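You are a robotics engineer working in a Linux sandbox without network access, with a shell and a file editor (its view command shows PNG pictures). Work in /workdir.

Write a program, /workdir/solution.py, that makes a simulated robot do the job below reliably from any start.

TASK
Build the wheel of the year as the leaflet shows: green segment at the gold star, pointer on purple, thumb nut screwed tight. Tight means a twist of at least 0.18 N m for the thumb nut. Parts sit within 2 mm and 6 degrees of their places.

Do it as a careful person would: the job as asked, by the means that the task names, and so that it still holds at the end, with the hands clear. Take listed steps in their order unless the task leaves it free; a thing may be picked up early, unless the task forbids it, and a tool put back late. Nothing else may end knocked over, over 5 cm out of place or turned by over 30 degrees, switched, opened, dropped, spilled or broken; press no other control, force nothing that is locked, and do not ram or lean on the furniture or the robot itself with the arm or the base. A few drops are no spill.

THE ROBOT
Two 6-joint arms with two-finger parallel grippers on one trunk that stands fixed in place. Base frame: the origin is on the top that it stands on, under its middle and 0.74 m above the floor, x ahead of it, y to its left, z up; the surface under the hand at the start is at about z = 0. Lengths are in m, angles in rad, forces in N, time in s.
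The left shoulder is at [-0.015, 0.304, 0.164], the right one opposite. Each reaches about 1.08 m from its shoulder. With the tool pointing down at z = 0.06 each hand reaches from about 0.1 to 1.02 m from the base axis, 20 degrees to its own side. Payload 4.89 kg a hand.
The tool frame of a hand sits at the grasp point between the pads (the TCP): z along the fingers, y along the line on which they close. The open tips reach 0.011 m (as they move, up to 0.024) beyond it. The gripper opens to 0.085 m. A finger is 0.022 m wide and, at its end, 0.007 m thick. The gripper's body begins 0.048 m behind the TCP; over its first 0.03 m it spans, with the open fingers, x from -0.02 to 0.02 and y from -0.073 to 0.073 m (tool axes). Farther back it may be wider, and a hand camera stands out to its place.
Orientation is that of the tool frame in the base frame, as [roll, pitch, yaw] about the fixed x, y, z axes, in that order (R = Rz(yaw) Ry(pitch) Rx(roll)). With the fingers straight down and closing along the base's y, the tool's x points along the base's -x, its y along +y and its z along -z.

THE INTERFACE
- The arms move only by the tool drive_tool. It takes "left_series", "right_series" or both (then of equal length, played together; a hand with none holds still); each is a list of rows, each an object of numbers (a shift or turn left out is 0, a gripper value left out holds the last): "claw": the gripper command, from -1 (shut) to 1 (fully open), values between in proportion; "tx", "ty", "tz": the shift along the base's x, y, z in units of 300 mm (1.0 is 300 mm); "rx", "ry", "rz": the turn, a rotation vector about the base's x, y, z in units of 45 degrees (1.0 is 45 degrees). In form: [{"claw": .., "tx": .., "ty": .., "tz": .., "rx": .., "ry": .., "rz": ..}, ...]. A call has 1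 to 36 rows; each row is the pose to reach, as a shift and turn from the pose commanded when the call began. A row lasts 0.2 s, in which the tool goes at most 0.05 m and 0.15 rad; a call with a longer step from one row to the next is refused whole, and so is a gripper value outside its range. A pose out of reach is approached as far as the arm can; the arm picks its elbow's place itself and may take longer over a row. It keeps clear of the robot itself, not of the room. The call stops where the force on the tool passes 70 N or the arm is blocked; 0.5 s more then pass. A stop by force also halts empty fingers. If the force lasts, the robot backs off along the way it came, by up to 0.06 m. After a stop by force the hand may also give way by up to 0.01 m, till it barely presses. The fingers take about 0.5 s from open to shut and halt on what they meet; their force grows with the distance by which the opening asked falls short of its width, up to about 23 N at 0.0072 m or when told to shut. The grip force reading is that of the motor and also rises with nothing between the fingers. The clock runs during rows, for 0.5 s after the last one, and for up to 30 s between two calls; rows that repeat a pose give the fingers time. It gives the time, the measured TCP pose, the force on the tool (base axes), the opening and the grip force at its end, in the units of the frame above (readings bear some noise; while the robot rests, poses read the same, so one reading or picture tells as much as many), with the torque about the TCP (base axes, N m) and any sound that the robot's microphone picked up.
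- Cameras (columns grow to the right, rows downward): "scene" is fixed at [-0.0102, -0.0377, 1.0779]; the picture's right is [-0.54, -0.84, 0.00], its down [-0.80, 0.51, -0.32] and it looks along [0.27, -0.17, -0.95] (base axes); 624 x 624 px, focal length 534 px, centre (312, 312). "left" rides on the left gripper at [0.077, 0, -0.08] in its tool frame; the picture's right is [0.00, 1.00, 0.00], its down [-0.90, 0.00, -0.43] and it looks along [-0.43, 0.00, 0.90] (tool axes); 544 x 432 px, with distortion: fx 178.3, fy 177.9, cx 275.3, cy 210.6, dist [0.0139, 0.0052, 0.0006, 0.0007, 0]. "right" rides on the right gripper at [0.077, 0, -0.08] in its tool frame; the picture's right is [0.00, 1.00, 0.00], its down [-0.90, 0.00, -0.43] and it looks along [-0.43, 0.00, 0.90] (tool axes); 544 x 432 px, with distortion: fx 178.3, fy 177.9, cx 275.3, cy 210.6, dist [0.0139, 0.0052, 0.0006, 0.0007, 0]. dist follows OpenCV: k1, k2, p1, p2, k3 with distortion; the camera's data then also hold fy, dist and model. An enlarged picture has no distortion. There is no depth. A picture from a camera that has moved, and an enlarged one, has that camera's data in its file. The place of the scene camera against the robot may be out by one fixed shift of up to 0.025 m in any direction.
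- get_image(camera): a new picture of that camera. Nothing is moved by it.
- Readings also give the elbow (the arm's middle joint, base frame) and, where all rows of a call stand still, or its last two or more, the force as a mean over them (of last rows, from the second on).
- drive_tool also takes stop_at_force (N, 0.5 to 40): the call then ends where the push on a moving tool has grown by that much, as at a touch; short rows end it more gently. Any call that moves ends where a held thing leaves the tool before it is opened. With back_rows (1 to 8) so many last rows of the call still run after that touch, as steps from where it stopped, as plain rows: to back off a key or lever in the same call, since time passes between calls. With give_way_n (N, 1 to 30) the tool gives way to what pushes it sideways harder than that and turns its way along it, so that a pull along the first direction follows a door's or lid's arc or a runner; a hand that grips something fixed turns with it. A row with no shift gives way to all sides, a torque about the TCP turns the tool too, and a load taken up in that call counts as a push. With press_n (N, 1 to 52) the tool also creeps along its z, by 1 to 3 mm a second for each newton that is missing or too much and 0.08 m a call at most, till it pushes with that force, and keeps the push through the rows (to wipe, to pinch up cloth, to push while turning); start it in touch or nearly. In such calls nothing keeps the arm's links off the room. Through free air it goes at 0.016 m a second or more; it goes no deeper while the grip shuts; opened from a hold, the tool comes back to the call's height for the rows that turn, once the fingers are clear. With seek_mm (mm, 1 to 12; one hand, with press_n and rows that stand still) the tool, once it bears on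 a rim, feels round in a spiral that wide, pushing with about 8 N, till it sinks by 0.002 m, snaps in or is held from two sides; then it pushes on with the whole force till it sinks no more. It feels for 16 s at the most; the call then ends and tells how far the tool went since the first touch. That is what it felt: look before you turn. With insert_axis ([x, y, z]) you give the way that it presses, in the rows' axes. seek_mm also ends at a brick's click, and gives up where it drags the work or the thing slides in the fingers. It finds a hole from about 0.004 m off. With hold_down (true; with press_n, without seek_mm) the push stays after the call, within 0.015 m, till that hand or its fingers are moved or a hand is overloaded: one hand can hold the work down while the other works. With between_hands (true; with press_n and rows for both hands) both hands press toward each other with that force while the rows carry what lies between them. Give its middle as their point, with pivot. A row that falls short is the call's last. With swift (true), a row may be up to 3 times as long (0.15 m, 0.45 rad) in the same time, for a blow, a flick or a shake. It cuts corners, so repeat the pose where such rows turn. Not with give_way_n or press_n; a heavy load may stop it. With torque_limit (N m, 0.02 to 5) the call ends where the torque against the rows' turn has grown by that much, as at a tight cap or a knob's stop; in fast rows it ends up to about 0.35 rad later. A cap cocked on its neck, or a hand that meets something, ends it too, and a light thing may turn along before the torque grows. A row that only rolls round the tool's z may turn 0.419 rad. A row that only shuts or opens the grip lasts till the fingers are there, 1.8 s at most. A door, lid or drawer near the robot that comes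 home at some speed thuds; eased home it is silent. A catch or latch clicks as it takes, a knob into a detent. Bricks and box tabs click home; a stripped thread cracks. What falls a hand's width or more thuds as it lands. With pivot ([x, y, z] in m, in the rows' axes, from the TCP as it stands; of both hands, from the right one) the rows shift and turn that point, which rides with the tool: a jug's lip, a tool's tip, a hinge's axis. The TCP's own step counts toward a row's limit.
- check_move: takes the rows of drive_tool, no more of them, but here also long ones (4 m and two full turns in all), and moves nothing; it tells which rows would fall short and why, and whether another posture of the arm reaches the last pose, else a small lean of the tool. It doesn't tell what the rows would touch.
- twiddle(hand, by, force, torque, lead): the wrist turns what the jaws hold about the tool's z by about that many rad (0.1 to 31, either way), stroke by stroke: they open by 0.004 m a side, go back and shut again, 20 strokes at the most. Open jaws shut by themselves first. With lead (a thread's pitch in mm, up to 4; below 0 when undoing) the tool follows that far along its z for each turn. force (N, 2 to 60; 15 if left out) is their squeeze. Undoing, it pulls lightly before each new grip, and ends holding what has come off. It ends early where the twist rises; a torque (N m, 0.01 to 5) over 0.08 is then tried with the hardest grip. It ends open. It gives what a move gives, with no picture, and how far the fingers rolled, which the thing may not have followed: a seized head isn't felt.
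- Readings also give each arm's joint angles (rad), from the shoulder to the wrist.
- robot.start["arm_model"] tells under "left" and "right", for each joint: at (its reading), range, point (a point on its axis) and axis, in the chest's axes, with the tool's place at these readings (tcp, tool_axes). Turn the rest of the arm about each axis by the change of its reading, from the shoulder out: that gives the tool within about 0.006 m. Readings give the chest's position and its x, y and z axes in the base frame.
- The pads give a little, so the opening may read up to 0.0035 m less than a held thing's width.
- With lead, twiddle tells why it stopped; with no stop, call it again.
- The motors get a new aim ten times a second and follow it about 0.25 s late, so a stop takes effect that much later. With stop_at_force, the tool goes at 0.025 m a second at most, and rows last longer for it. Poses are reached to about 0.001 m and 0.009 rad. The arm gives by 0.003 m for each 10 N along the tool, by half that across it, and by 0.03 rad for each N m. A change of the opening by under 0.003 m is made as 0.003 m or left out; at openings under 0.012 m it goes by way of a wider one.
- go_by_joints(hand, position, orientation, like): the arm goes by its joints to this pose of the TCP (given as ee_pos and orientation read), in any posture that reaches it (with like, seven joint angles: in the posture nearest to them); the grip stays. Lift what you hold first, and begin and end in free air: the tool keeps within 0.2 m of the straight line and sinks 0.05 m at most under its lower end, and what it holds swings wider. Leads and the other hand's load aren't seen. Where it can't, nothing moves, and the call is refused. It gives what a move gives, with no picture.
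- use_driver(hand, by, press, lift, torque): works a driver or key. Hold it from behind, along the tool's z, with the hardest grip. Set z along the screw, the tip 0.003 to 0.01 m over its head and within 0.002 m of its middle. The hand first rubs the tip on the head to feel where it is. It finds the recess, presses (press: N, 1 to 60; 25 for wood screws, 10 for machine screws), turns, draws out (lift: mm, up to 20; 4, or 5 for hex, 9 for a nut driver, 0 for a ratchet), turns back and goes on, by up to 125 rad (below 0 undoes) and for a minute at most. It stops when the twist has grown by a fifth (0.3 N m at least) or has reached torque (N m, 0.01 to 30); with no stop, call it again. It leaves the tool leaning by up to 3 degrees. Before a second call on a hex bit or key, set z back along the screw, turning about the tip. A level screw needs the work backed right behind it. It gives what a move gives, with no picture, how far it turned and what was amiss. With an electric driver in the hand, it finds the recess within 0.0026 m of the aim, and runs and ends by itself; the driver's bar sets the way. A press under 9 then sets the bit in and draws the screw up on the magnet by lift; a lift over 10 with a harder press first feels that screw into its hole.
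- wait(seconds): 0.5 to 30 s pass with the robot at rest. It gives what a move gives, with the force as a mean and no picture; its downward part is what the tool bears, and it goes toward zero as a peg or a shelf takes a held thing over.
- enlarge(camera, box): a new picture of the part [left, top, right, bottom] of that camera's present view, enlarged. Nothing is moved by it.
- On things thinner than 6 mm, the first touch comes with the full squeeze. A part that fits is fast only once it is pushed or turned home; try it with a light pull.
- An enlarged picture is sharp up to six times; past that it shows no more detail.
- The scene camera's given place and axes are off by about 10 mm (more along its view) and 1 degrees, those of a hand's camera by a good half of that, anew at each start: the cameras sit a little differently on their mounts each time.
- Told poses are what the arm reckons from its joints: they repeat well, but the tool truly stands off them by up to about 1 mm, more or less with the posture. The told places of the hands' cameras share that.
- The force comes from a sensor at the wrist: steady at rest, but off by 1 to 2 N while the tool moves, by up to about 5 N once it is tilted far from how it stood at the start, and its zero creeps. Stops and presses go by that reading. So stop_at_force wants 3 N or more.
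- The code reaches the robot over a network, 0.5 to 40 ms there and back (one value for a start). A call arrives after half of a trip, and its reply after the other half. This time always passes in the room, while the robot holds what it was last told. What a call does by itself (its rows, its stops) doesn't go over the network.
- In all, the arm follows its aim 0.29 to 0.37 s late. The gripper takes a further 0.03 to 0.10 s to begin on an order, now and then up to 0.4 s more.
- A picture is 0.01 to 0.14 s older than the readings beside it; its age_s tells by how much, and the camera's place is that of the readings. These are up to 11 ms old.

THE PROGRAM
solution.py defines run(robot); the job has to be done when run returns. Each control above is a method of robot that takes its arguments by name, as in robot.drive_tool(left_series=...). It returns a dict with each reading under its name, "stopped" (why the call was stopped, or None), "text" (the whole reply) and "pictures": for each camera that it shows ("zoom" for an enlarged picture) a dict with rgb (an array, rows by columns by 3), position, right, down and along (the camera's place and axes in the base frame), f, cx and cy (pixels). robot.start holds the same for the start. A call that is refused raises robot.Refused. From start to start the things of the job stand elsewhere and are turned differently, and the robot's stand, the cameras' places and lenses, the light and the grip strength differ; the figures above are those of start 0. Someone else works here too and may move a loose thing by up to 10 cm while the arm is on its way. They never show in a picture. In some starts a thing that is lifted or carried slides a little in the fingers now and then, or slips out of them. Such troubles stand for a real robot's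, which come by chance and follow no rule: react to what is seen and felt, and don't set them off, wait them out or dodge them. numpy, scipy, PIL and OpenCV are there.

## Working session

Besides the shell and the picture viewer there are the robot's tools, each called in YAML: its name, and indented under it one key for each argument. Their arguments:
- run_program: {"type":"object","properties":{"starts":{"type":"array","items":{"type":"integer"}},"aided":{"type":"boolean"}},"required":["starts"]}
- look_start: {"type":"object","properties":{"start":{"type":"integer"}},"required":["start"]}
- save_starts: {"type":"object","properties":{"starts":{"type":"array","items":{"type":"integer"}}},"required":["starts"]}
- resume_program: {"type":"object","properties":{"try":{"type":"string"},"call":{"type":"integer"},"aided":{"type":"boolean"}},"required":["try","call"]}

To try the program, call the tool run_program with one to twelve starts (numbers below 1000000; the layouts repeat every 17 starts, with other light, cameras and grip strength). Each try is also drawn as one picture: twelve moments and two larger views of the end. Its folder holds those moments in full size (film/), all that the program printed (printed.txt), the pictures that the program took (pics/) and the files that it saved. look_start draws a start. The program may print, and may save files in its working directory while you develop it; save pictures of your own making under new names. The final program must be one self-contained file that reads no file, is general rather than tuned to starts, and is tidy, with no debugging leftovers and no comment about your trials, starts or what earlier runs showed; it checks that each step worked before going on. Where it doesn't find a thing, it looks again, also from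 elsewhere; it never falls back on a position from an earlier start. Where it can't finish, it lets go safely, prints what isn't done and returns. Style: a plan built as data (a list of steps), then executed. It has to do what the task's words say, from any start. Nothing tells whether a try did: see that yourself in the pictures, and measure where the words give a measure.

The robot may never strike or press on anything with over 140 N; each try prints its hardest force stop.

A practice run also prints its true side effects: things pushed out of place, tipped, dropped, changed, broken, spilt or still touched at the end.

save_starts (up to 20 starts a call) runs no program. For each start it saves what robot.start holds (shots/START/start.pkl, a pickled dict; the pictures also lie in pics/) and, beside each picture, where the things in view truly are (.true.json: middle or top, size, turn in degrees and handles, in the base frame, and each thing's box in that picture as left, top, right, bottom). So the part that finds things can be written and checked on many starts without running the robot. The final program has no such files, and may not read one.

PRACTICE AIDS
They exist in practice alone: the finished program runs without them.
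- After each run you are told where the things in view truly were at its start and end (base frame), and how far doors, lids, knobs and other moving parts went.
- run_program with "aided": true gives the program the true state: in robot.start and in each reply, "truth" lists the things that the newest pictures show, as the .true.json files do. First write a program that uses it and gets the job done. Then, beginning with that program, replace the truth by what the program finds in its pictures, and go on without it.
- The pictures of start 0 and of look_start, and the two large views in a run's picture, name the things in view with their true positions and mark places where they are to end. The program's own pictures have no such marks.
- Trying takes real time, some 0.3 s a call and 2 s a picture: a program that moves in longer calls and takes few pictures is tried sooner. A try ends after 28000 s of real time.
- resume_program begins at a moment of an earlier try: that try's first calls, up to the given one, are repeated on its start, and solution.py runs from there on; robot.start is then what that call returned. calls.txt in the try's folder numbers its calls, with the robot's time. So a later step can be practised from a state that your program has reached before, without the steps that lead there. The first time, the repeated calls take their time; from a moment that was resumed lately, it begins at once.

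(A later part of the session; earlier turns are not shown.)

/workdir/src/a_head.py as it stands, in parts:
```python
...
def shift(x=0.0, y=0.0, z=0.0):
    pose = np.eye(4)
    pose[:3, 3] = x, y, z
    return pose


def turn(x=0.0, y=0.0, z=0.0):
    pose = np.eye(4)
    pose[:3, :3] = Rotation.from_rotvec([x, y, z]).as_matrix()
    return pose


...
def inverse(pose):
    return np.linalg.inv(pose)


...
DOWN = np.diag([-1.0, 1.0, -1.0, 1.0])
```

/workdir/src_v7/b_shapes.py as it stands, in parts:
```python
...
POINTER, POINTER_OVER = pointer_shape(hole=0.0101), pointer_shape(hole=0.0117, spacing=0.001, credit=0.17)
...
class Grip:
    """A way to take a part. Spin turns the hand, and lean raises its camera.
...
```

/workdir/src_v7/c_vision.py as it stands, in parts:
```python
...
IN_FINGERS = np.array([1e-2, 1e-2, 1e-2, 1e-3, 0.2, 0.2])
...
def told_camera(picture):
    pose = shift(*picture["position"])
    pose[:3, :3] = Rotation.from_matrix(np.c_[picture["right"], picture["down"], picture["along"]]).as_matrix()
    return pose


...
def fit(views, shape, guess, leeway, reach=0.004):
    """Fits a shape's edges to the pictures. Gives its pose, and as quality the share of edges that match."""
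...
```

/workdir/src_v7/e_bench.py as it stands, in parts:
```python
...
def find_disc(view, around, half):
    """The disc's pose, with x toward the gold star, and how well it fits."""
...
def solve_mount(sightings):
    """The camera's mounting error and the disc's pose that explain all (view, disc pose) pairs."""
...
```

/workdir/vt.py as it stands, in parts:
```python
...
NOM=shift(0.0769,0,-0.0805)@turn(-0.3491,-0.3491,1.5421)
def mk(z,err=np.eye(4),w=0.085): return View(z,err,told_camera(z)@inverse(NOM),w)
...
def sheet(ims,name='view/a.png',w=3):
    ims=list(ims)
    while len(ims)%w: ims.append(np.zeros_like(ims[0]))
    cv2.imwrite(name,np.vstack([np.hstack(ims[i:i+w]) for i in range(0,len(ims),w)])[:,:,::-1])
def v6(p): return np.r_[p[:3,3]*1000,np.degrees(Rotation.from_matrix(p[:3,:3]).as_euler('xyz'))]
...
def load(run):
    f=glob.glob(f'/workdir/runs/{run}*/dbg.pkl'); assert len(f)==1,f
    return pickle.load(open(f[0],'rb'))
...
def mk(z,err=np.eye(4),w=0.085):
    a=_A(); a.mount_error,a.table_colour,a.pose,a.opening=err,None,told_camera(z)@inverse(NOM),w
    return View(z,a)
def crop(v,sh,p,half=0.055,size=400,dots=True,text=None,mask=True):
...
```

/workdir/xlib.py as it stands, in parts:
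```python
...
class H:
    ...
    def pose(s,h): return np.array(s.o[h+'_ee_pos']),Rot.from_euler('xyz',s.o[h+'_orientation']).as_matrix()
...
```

View /workdir/runs/025_start1713/film.png

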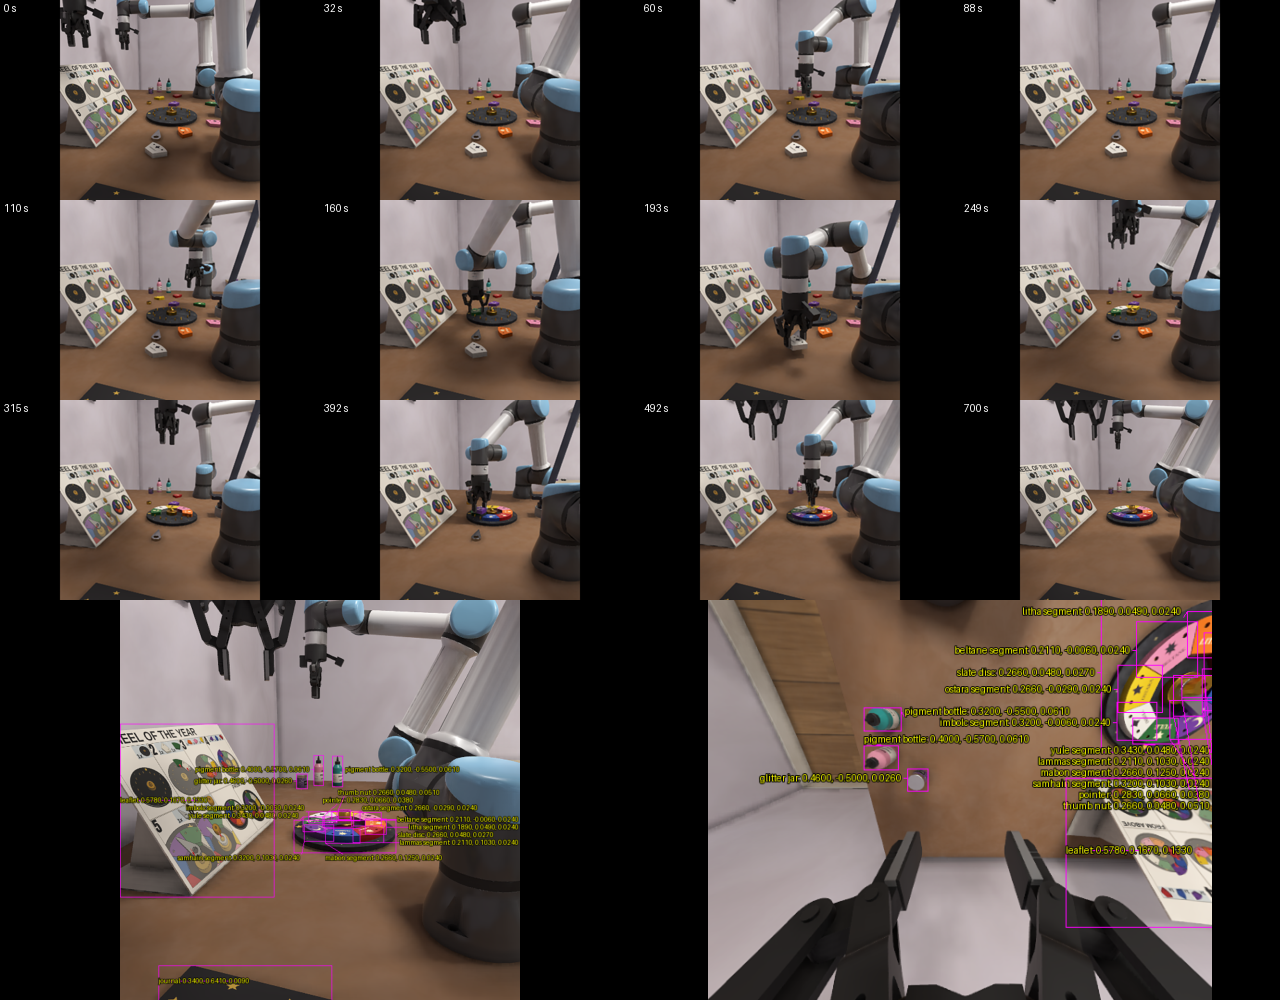

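```bash
cd /workdir; sed -n '272,328p' runs/025_start1713/calls.txt | tr '\n' ';'; echo; ls runs/025_start1713/pics | grep png | tail -30 | tr '\n' ' '; cat vt.py | head -60
```

```text
272 421.4 s drive_tool;273 421.5 s check_move;274 428.7 s drive_tool;275 428.7 s enlarge;276 430.1 s drive_tool;277 430.1 s enlarge;278 431.4 s drive_tool;279 431.4 s enlarge;280 432.7 s drive_tool;281 432.7 s enlarge;282 434.0 s drive_tool;283 434.0 s enlarge;284 435.3 s drive_tool;285 436.3 s wait;286 436.5 s check_move;287 443.6 s drive_tool;288 447.1 s drive_tool;289 448.2 s drive_tool;290 449.6 s drive_tool;291 449.7 s check_move;292 449.7 s check_move;293 449.7 s check_move;294 455.8 s drive_tool;295 455.8 s enlarge;296 457.3 s drive_tool;297 457.3 s enlarge;298 459.1 s drive_tool;299 460.8 s drive_tool;300 462.1 s drive_tool;301 462.1 s check_move;302 467.2 s drive_tool;303 467.2 s enlarge;304 469.9 s drive_tool;305 472.9 s drive_tool;306 474.0 s drive_tool;307 475.2 s drive_tool;308 475.2 s enlarge;309 479.6 s drive_tool;310 479.6 s check_move;311 479.6 s check_move;312 479.6 s check_move;313 482.3 s drive_tool;314 482.3 s enlarge;315 483.8 s drive_tool;316 483.8 s enlarge;317 486.1 s drive_tool;318 487.1 s drive_tool;319 488.4 s drive_tool;320 488.4 s check_move;321 492.3 s drive_tool;322 492.3 s enlarge;323 493.6 s drive_tool;324 493.6 s enlarge;325 495.7 s drive_tool;326 525.3 s twiddle;327 526.4 s drive_tool;328 527.9 s drive_tool;
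259_zoom.png 261_zoom.png 268_zoom.png 272_zoom.png 277_zoom.png 279_zoom.png 286_zoom.png 288_zoom.png 292_zoom.png 295_zoom.png 303_zoom.png 305_zoom.png 311_zoom.png 313_zoom.png 315_zoom.png 317_zoom.png 319_zoom.png 332_zoom.png 334_zoom.png 341_zoom.png 346_zoom.png 352_zoom.png 354_zoom.png 361_zoom.png 363_zoom.png 369_zoom.png 372_zoom.png 381_zoom.png 391_zoom.png 394_zoom.png import pickle,numpy as np,cv2,time,glob,json
exec(''.join(open(f).read() for f in sorted(glob.glob('/workdir/src/[a-z]_*.py'))))
np.set_printoptions(precision=2,suppress=True,linewidth=160)
NOM=shift(0.0769,0,-0.0805)@turn(-0.3491,-0.3491,1.5421)
def mk(z,err=np.eye(4),w=0.085): return View(z,err,told_camera(z)@inverse(NOM),w)
def mv(e,err=np.eye(4)): return View(e['pic'],err,e['tool'],e['opening'])
def draw(v,items=(),mask=True,size=(544,435),text=None):
    im=v.rgb.copy()
    if mask: im[cv2.morphologyEx(v.clear,cv2.MORPH_GRADIENT,np.ones((2,2),np.uint8))>0]=(0,255,255)
    for sh,p in items:
        for u in v.project(apply(p,sh.edges[sh.edges[:,6]==0,:3])):
            if abs(u).max()<2000: cv2.circle(im,(int(round(u[0]*8)),int(round(u[1]*8))),6,(0,255,0),-1,cv2.LINE_AA,3)
    k=min(size[0]/im.shape[1],size[1]/im.shape[0]); im=cv2.resize(im,None,fx=k,fy=k,interpolation=cv2.INTER_AREA)[:size[1],:size[0]]
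    out=np.zeros((size[1],size[0],3),np.uint8); out[:im.shape[0],:im.shape[1]]=im
    if text: cv2.putText(out,text,(3,14),0,0.45,(255,255,0),1)
    return out
def sheet(ims,name='view/a.png',w=3):
    ims=list(ims)
    while len(ims)%w: ims.append(np.zeros_like(ims[0]))
    cv2.imwrite(name,np.vstack([np.hstack(ims[i:i+w]) for i in range(0,len(ims),w)])[:,:,::-1])
def v6(p): return np.r_[p[:3,3]*1000,np.degrees(Rotation.from_matrix(p[:3,:3]).as_euler('xyz'))]
class _A: pass
def load(run):
    f=glob.glob(f'/workdir/runs/{run}*/dbg.pkl'); assert len(f)==1,f
    return pickle.load(open(f[0],'rb'))
def dv(e):
    a=_A(); a.mount_error,a.table_colour,a.pose,a.opening=e['err'],e['table'],e['tool'],e['opening']
    return View(dict(e['pic'],rgb=cv2.imdecode(e['png'],1)),a)
def mk(z,err=np.eye(4),w=0.085):
    a=_A(); a.mount_error,a.table_colour,a.pose,a.opening=err,None,told_camera(z)@inverse(NOM),w
    return View(z,a)
def crop(v,sh,p,half=0.055,size=400,dots=True,text=None,mask=True):
    c=apply(p,np.r_[sh.outline.min(0)/2+sh.outline.max(0)/2,sh.height]); u=v.project(c); r=half/v.pixel_size(c); k=size/2/r
    M=np.array([[k,0,size/2-k*u[0]],[0,k,size/2-k*u[1]]]); im=cv2.warpAffine(v.rgb,M,(size,size),flags=cv2.INTER_CUBIC)
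    if mask: im[cv2.morphologyEx(cv2.warpAffine(v.clear,M,(size,size)),cv2.MORPH_GRADIENT,np.ones((2,2),np.uint8))>0]=(0,255,255)
    if dots:
        for e,q in zip(sh.edges,v.project(apply(p,sh.edges[:,:3]))@M[:,:2].T+M[:,2]):
            cv2.circle(im,(int(round(q[0]*8)),int(round(q[1]*8))),8,(255,0,0) if e[6] else (0,255,0),-1,cv2.LINE_AA,3)
    if text: cv2.putText(im,text,(3,14),0,0.45,(255,255,0),1)
    return im
```

```bash
cd /workdir; cat runs/025_start1713/pics/311_zoom.json | head -30; python3 - <<'E'
import cv2,numpy as np
ims=[]
for n in (305,311,313,315,317,319,332,341):
    im=cv2.imread(f'runs/025_start1713/pics/{n}_zoom.png'); k=min(480/im.shape[1],400/im.shape[0]); im=cv2.resize(im,None,fx=k,fy=k,interpolation=cv2.INTER_AREA)
    o=np.zeros((400,480,3),np.uint8); o[:im.shape[0],:im.shape[1]]=im[:400,:480]; cv2.putText(o,str(n),(3,16),0,0.6,(0,255,255),1); ims.append(o)
cv2.imwrite('view/a.png',np.vstack([np.hstack(ims[:4]),np.hstack(ims[4:])]))
E
```

```text
{"position": [0.3211, 0.1033, 0.1686], "right": [0.7131, -0.7011, 0.0001], "down": [-0.6339, -0.6446, 0.4275], "along": [-0.2996, -0.3049, -0.9041], "f": 217.1, "cx": 283.2, "cy": 250.5, "age_s": 0.049}
```

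View /workdir/view/a.png

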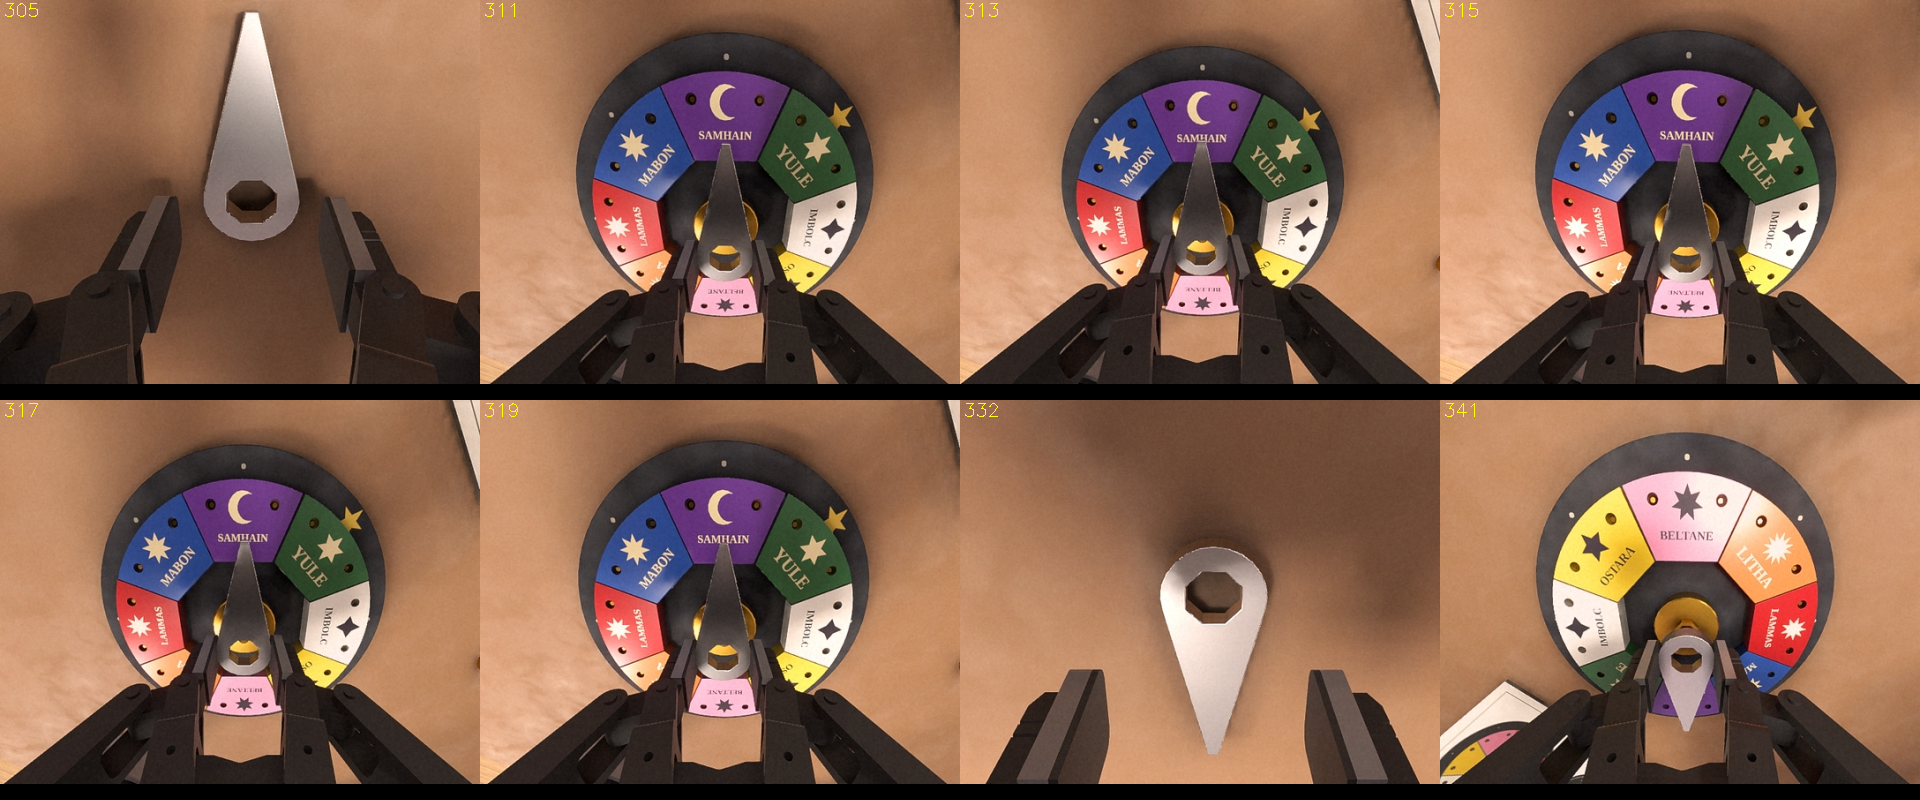

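```bash
cd /workdir; cat > t27.py <<'E'
from vt import *
vs=[]
for n in (311,313,315,317,319):
    z=json.load(open(f'runs/025_start1713/pics/{n}_zoom.json')); z['rgb']=cv2.imread(f'runs/025_start1713/pics/{n}_zoom.png')[:,:,::-1]
    v=mk(z,w=0.034); vs.append((n,v,told_camera(z)@inverse(NOM)))
g=Grip(POINTER,np.pi); 
for spin in (0,np.pi):
    g=Grip(POINTER,spin); print(spin, v6(vs[0][2]@inverse(g.pose)))
g=Grip(POINTER,0.0)
hold=inverse(g.pose)
ims=[]
for n,v,tool in vs:
    print(n,'tool',v6(tool@DOWN))
    guesses=[shift(z=-s)@tool@hold@turn(y=t) for s,t in product((0,0.004,0.008),(0,-0.2,0.2))]
    fits=[fit([v],POINTER,gg,IN_FINGERS,r) for gg,r in product(guesses,(0.002,0.006))]
    fits.sort(key=lambda r:-r[1])
    for p,q in fits[:5]: print('    ',round(q,2),v6(g.pose@inverse(tool)@p))
    ims.append(crop(v,POINTER,fits[0][0],text=str(n),size=500,half=0.05))
    hold=inverse(tool)@fits[0][0]
sheet(ims,w=3)
E
python3 t27.py
```

```text
0 [ 267.44   48.73   62.7     0.01    0.2  -134.53]
3.141592653589793 [267.44  48.73  62.7   -0.01  -0.2   45.47]
311 tool [ 267.38   48.67   87.83    0.01    0.2  -134.53]
     0.48 [  3.37  -2.47 -10.24   0.09  14.49   0.39]
     0.37 [-5.39 -2.93 -2.8   0.18  5.04  3.93]
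     0.36 [-5.03 -2.99 -0.49 -0.81 -2.15  6.8 ]
     0.34 [-6.11  0.2   0.22 -0.39 15.55 -1.67]
     0.33 [ 3.27 -0.25 -7.98 -0.11 10.25 -0.59]
313 tool [ 267.67   49.91   89.14   -0.39    2.96 -134.99]
     0.47 [ 0.89 -2.82 -7.66 -0.04 17.84 -0.08]
     0.47 [ 1.01 -2.81 -7.8  -0.04 17.82 -0.08]
     0.45 [-1.81 -3.37 -3.89  1.16 25.5   2.84]
     0.42 [-1.86 -3.38 -3.82  1.01 25.53  2.52]
     0.42 [-1.04 -3.25 -4.8   1.04 25.08  2.59]
315 tool [ 267.37   49.34   87.21   -0.05   -0.38 -134.1 ]
     0.52 [-1.37 -3.32 -3.67 -0.11 28.76 -0.24]
     0.51 [-1.61 -2.9  -5.09 -0.44 18.89 -1.35]
     0.5 [-4.81 -3.12 -1.58  0.03 21.54  0.11]
     0.49 [-4.82 -3.12 -1.56  0.03 21.55  0.11]
     0.47 [-4.88 -3.12 -1.48  0.03 21.58  0.11]
317 tool [ 268.24   49.25   87.79   -0.      2.92 -134.95]
     0.51 [-7.17 -3.47 -2.72 -0.89 43.32 -1.42]
     0.51 [-7.16 -3.47 -2.73 -0.98 43.39 -1.56]
     0.49 [-7.22 -3.47 -2.65 -0.95 43.38 -1.51]
     0.48 [-1.65 -3.33 -4.09  0.64 25.21  1.41]
     0.44 [-7.92 -4.41  5.16  1.06 36.22  1.65]
319 tool [ 268.38   50.45   89.15   -0.13    0.94 -134.96]
     0.49 [-8.53 -3.26 -2.92 -0.63 42.07 -1.02]
     0.48 [  3.98  -2.96 -26.01  -1.03  52.69  -1.61]
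     0.48 [ -4.4   -3.93 -14.01  -0.09  52.95  -0.47]
     0.48 [-7.93 -3.48 -1.36  0.2  43.93  0.17]
     0.47 [-8.99 -3.29 -3.3  -0.73 41.19 -1.17]
```

View /workdir/view/a.png

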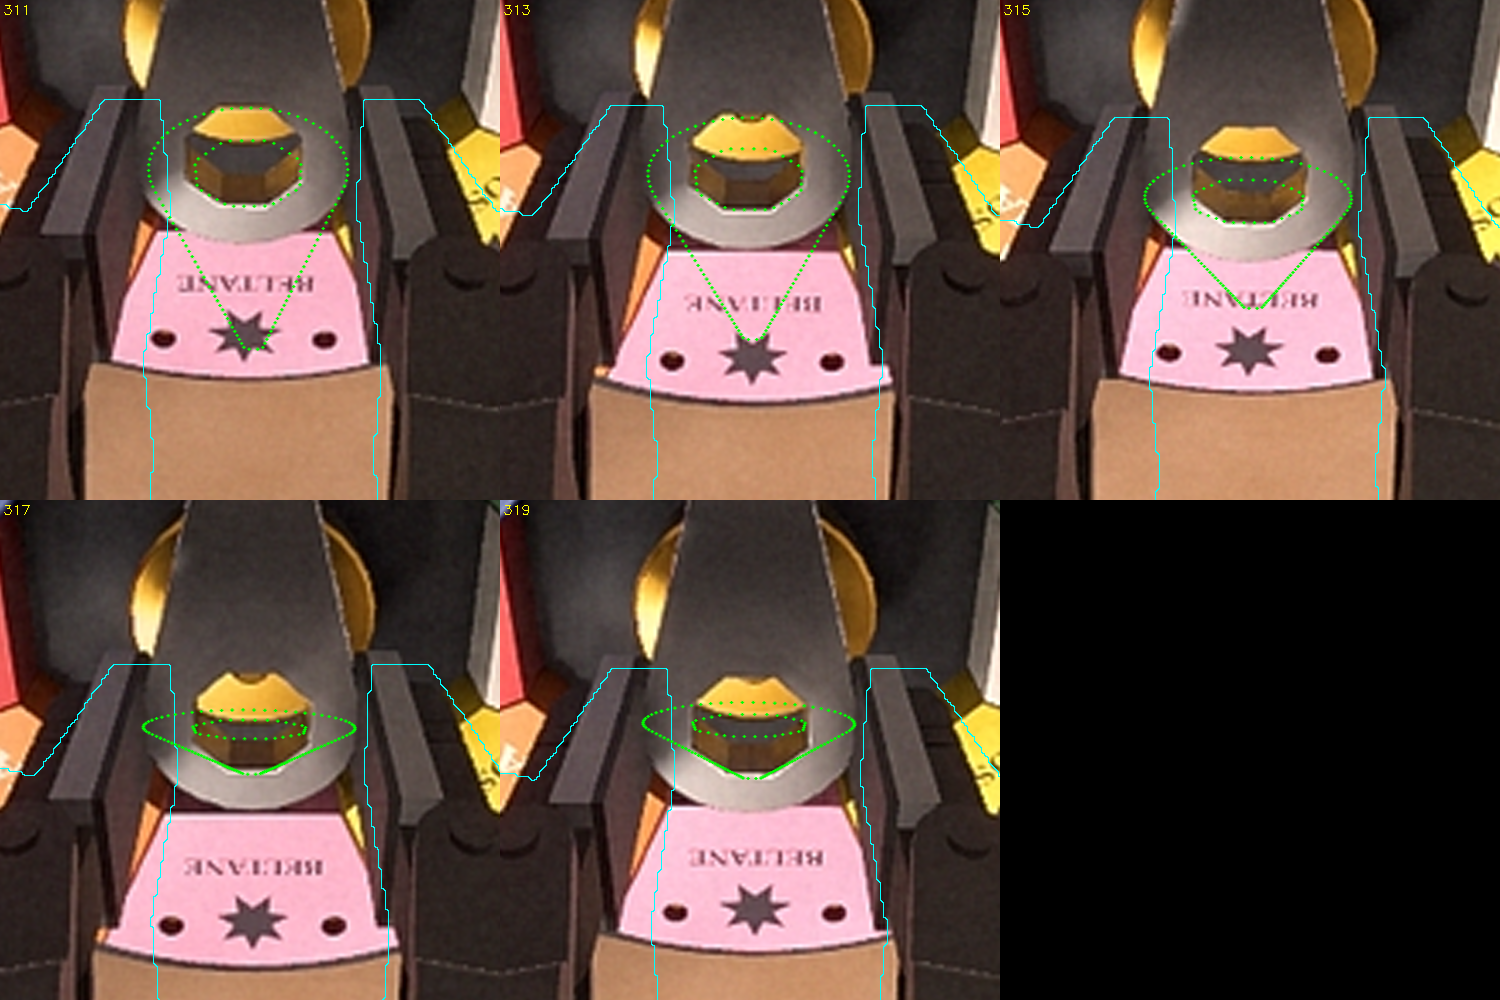

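```bash
cd /workdir; ls runs/025_start1713/pics | grep zoom.png | head -12 | tr '\n' ' '; cat > t27.py <<'E'
from vt import *
R='runs/025_start1713/pics/'
def pic(n):
    z=json.load(open(R+f'{n:03d}_zoom.json')); z['rgb']=cv2.imread(R+f'{n:03d}_zoom.png')[:,:,::-1]; return z
ns=sorted(int(f.split('/')[-1][:3]) for f in glob.glob(R+'*_zoom.png'))
S=[]
for n in ns[:6]:
    v=mk(pic(n)); d,q=find_disc(v,shift(0.268,0.049),0.03); print(n,round(q,2),v6(d))
    if q>0.6: S.append((v,d))
err,disc=solve_mount(S); print(v6(err),v6(disc)); pickle.dump(err,open('err1713.pkl','wb'))
g=Grip(POINTER,np.pi); hold=inverse(g.pose); ims=[]
for n in (311,313,315,317,319):
    z=pic(n); v=mk(z,err,w=0.034); tool=told_camera(z)@inverse(NOM)
    print(n,'tool',v6(tool@DOWN))
    guesses=[shift(z=-s)@tool@hold@turn(y=t) for s,t in product((0,0.004,0.008),(0,-0.2,0.2))]
    fits=[fit([v],POINTER,gg,IN_FINGERS,r) for gg,r in product(guesses,(0.002,0.006))]
    fits.sort(key=lambda r:-r[1])
    for p,q in fits[:7]: print('    ',round(q,2),v6(g.pose@inverse(tool)@p))
    ims.append(crop(v,POINTER,fits[0][0],text=str(n),size=500,half=0.05))
    hold=inverse(tool)@fits[0][0]
sheet(ims,w=3)
E
python3 t27.py
```

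```text
007_zoom.png 011_zoom.png 014_zoom.png 017_zoom.png 021_zoom.png 024_zoom.png 025_zoom.png 029_zoom.png 030_zoom.png 034_zoom.png 035_zoom.png 042_zoom.png 7 0.98 [266.02  44.2   -0.18  -0.49  -0.54  -0.85]
11 0.95 [269.88  42.96  -0.08   0.01  -0.43  -0.84]
14 0.87 [266.5   44.06  -0.73  -0.33  -0.38  -0.86]
17 0.89 [263.25  47.57   0.04  -0.32  -0.13  -0.84]
21 0.95 [263.82  50.14  -0.79  -0.37   0.18  -0.86]
24 0.94 [266.14  44.46   0.07  -0.24  -0.64  -0.82]
[ 1.86  5.25  1.77  0.29  0.58 -0.26] [269.21  48.97  -0.02   0.     0.    -0.36]
311 tool [ 267.38   48.67   87.83    0.01    0.2  -134.53]
     0.95 [-1.37 -0.04 -1.7  -0.    2.92  0.02]
     0.95 [-1.36 -0.04 -1.7  -0.    2.9   0.02]
     0.95 [-1.37 -0.04 -1.7  -0.    2.92  0.02]
     0.95 [-1.36 -0.04 -1.69 -0.    2.9   0.02]
     0.93 [ 0.75 -0.28  0.55  0.    0.64 -0.33]
     0.93 [ 0.76 -0.28  0.56  0.03  0.6  -0.33]
     0.93 [ 0.75 -0.29  0.55 -0.03  0.66 -0.34]
313 tool [ 267.67   49.91   89.14   -0.39    2.96 -134.99]
     0.91 [ 1.18 -0.31  0.8  -0.   -0.44 -0.25]
     0.91 [ 1.2  -0.31  0.81  0.02 -0.47 -0.24]
     0.91 [ 1.17 -0.31  0.78 -0.03 -0.39 -0.25]
     0.91 [ 1.17 -0.31  0.78 -0.   -0.43 -0.25]
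     0.91 [ 1.19 -0.31  0.8   0.02 -0.47 -0.24]
     0.91 [ 1.15 -0.31  0.76 -0.03 -0.38 -0.25]
     0.9 [-1.   -0.08 -1.61  0.    2.02  0.17]
315 tool [ 267.37   49.34   87.21   -0.05   -0.38 -134.1 ]
     0.94 [-1.32 -0.09 -1.65 -0.03  2.98  0.1 ]
     0.91 [ 0.85 -0.33  0.66  0.    0.58 -0.25]
     0.91 [ 0.83 -0.33  0.65 -0.    0.63 -0.25]
     0.91 [ 0.84 -0.33  0.65  0.    0.59 -0.25]
     0.91 [ 0.82 -0.33  0.65 -0.    0.67 -0.25]
     0.9 [ 0.84 -0.33  0.66 -0.    0.62 -0.25]
     0.9 [ 0.84 -0.33  0.66 -0.    0.61 -0.25]
317 tool [ 268.24   49.25   87.79   -0.      2.92 -134.95]
     0.94 [-1.04 -0.06 -1.57 -0.04  1.06  0.12]
     0.94 [-1.03 -0.06 -1.56 -0.04  1.04  0.12]
     0.94 [-1.04 -0.06 -1.57 -0.04  1.07  0.12]
     0.91 [ 1.06 -0.29  0.72 -0.04 -0.06 -0.28]
     0.91 [ 1.07 -0.29  0.73 -0.   -0.09 -0.27]
     0.91 [ 1.05 -0.3   0.71 -0.08 -0.01 -0.28]
     0.91 [ 1.05 -0.3   0.71 -0.08 -0.02 -0.28]
319 tool [ 268.38   50.45   89.15   -0.13    0.94 -134.96]
     0.95 [ 0.54 -0.27  0.28 -0.04  0.63 -0.36]
     0.95 [ 0.54 -0.26  0.28  0.01  0.59 -0.36]
     0.95 [ 0.54 -0.27  0.29 -0.04  0.63 -0.37]
     0.95 [ 0.53 -0.26  0.26  0.01  0.61 -0.36]
     0.94 [ 0.55 -0.27  0.3  -0.09  0.66 -0.36]
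     0.94 [ 0.55 -0.27  0.3  -0.09  0.65 -0.36]
     0.91 [-1.41 -0.1  -1.83 -0.04  2.91  0.1 ]
```

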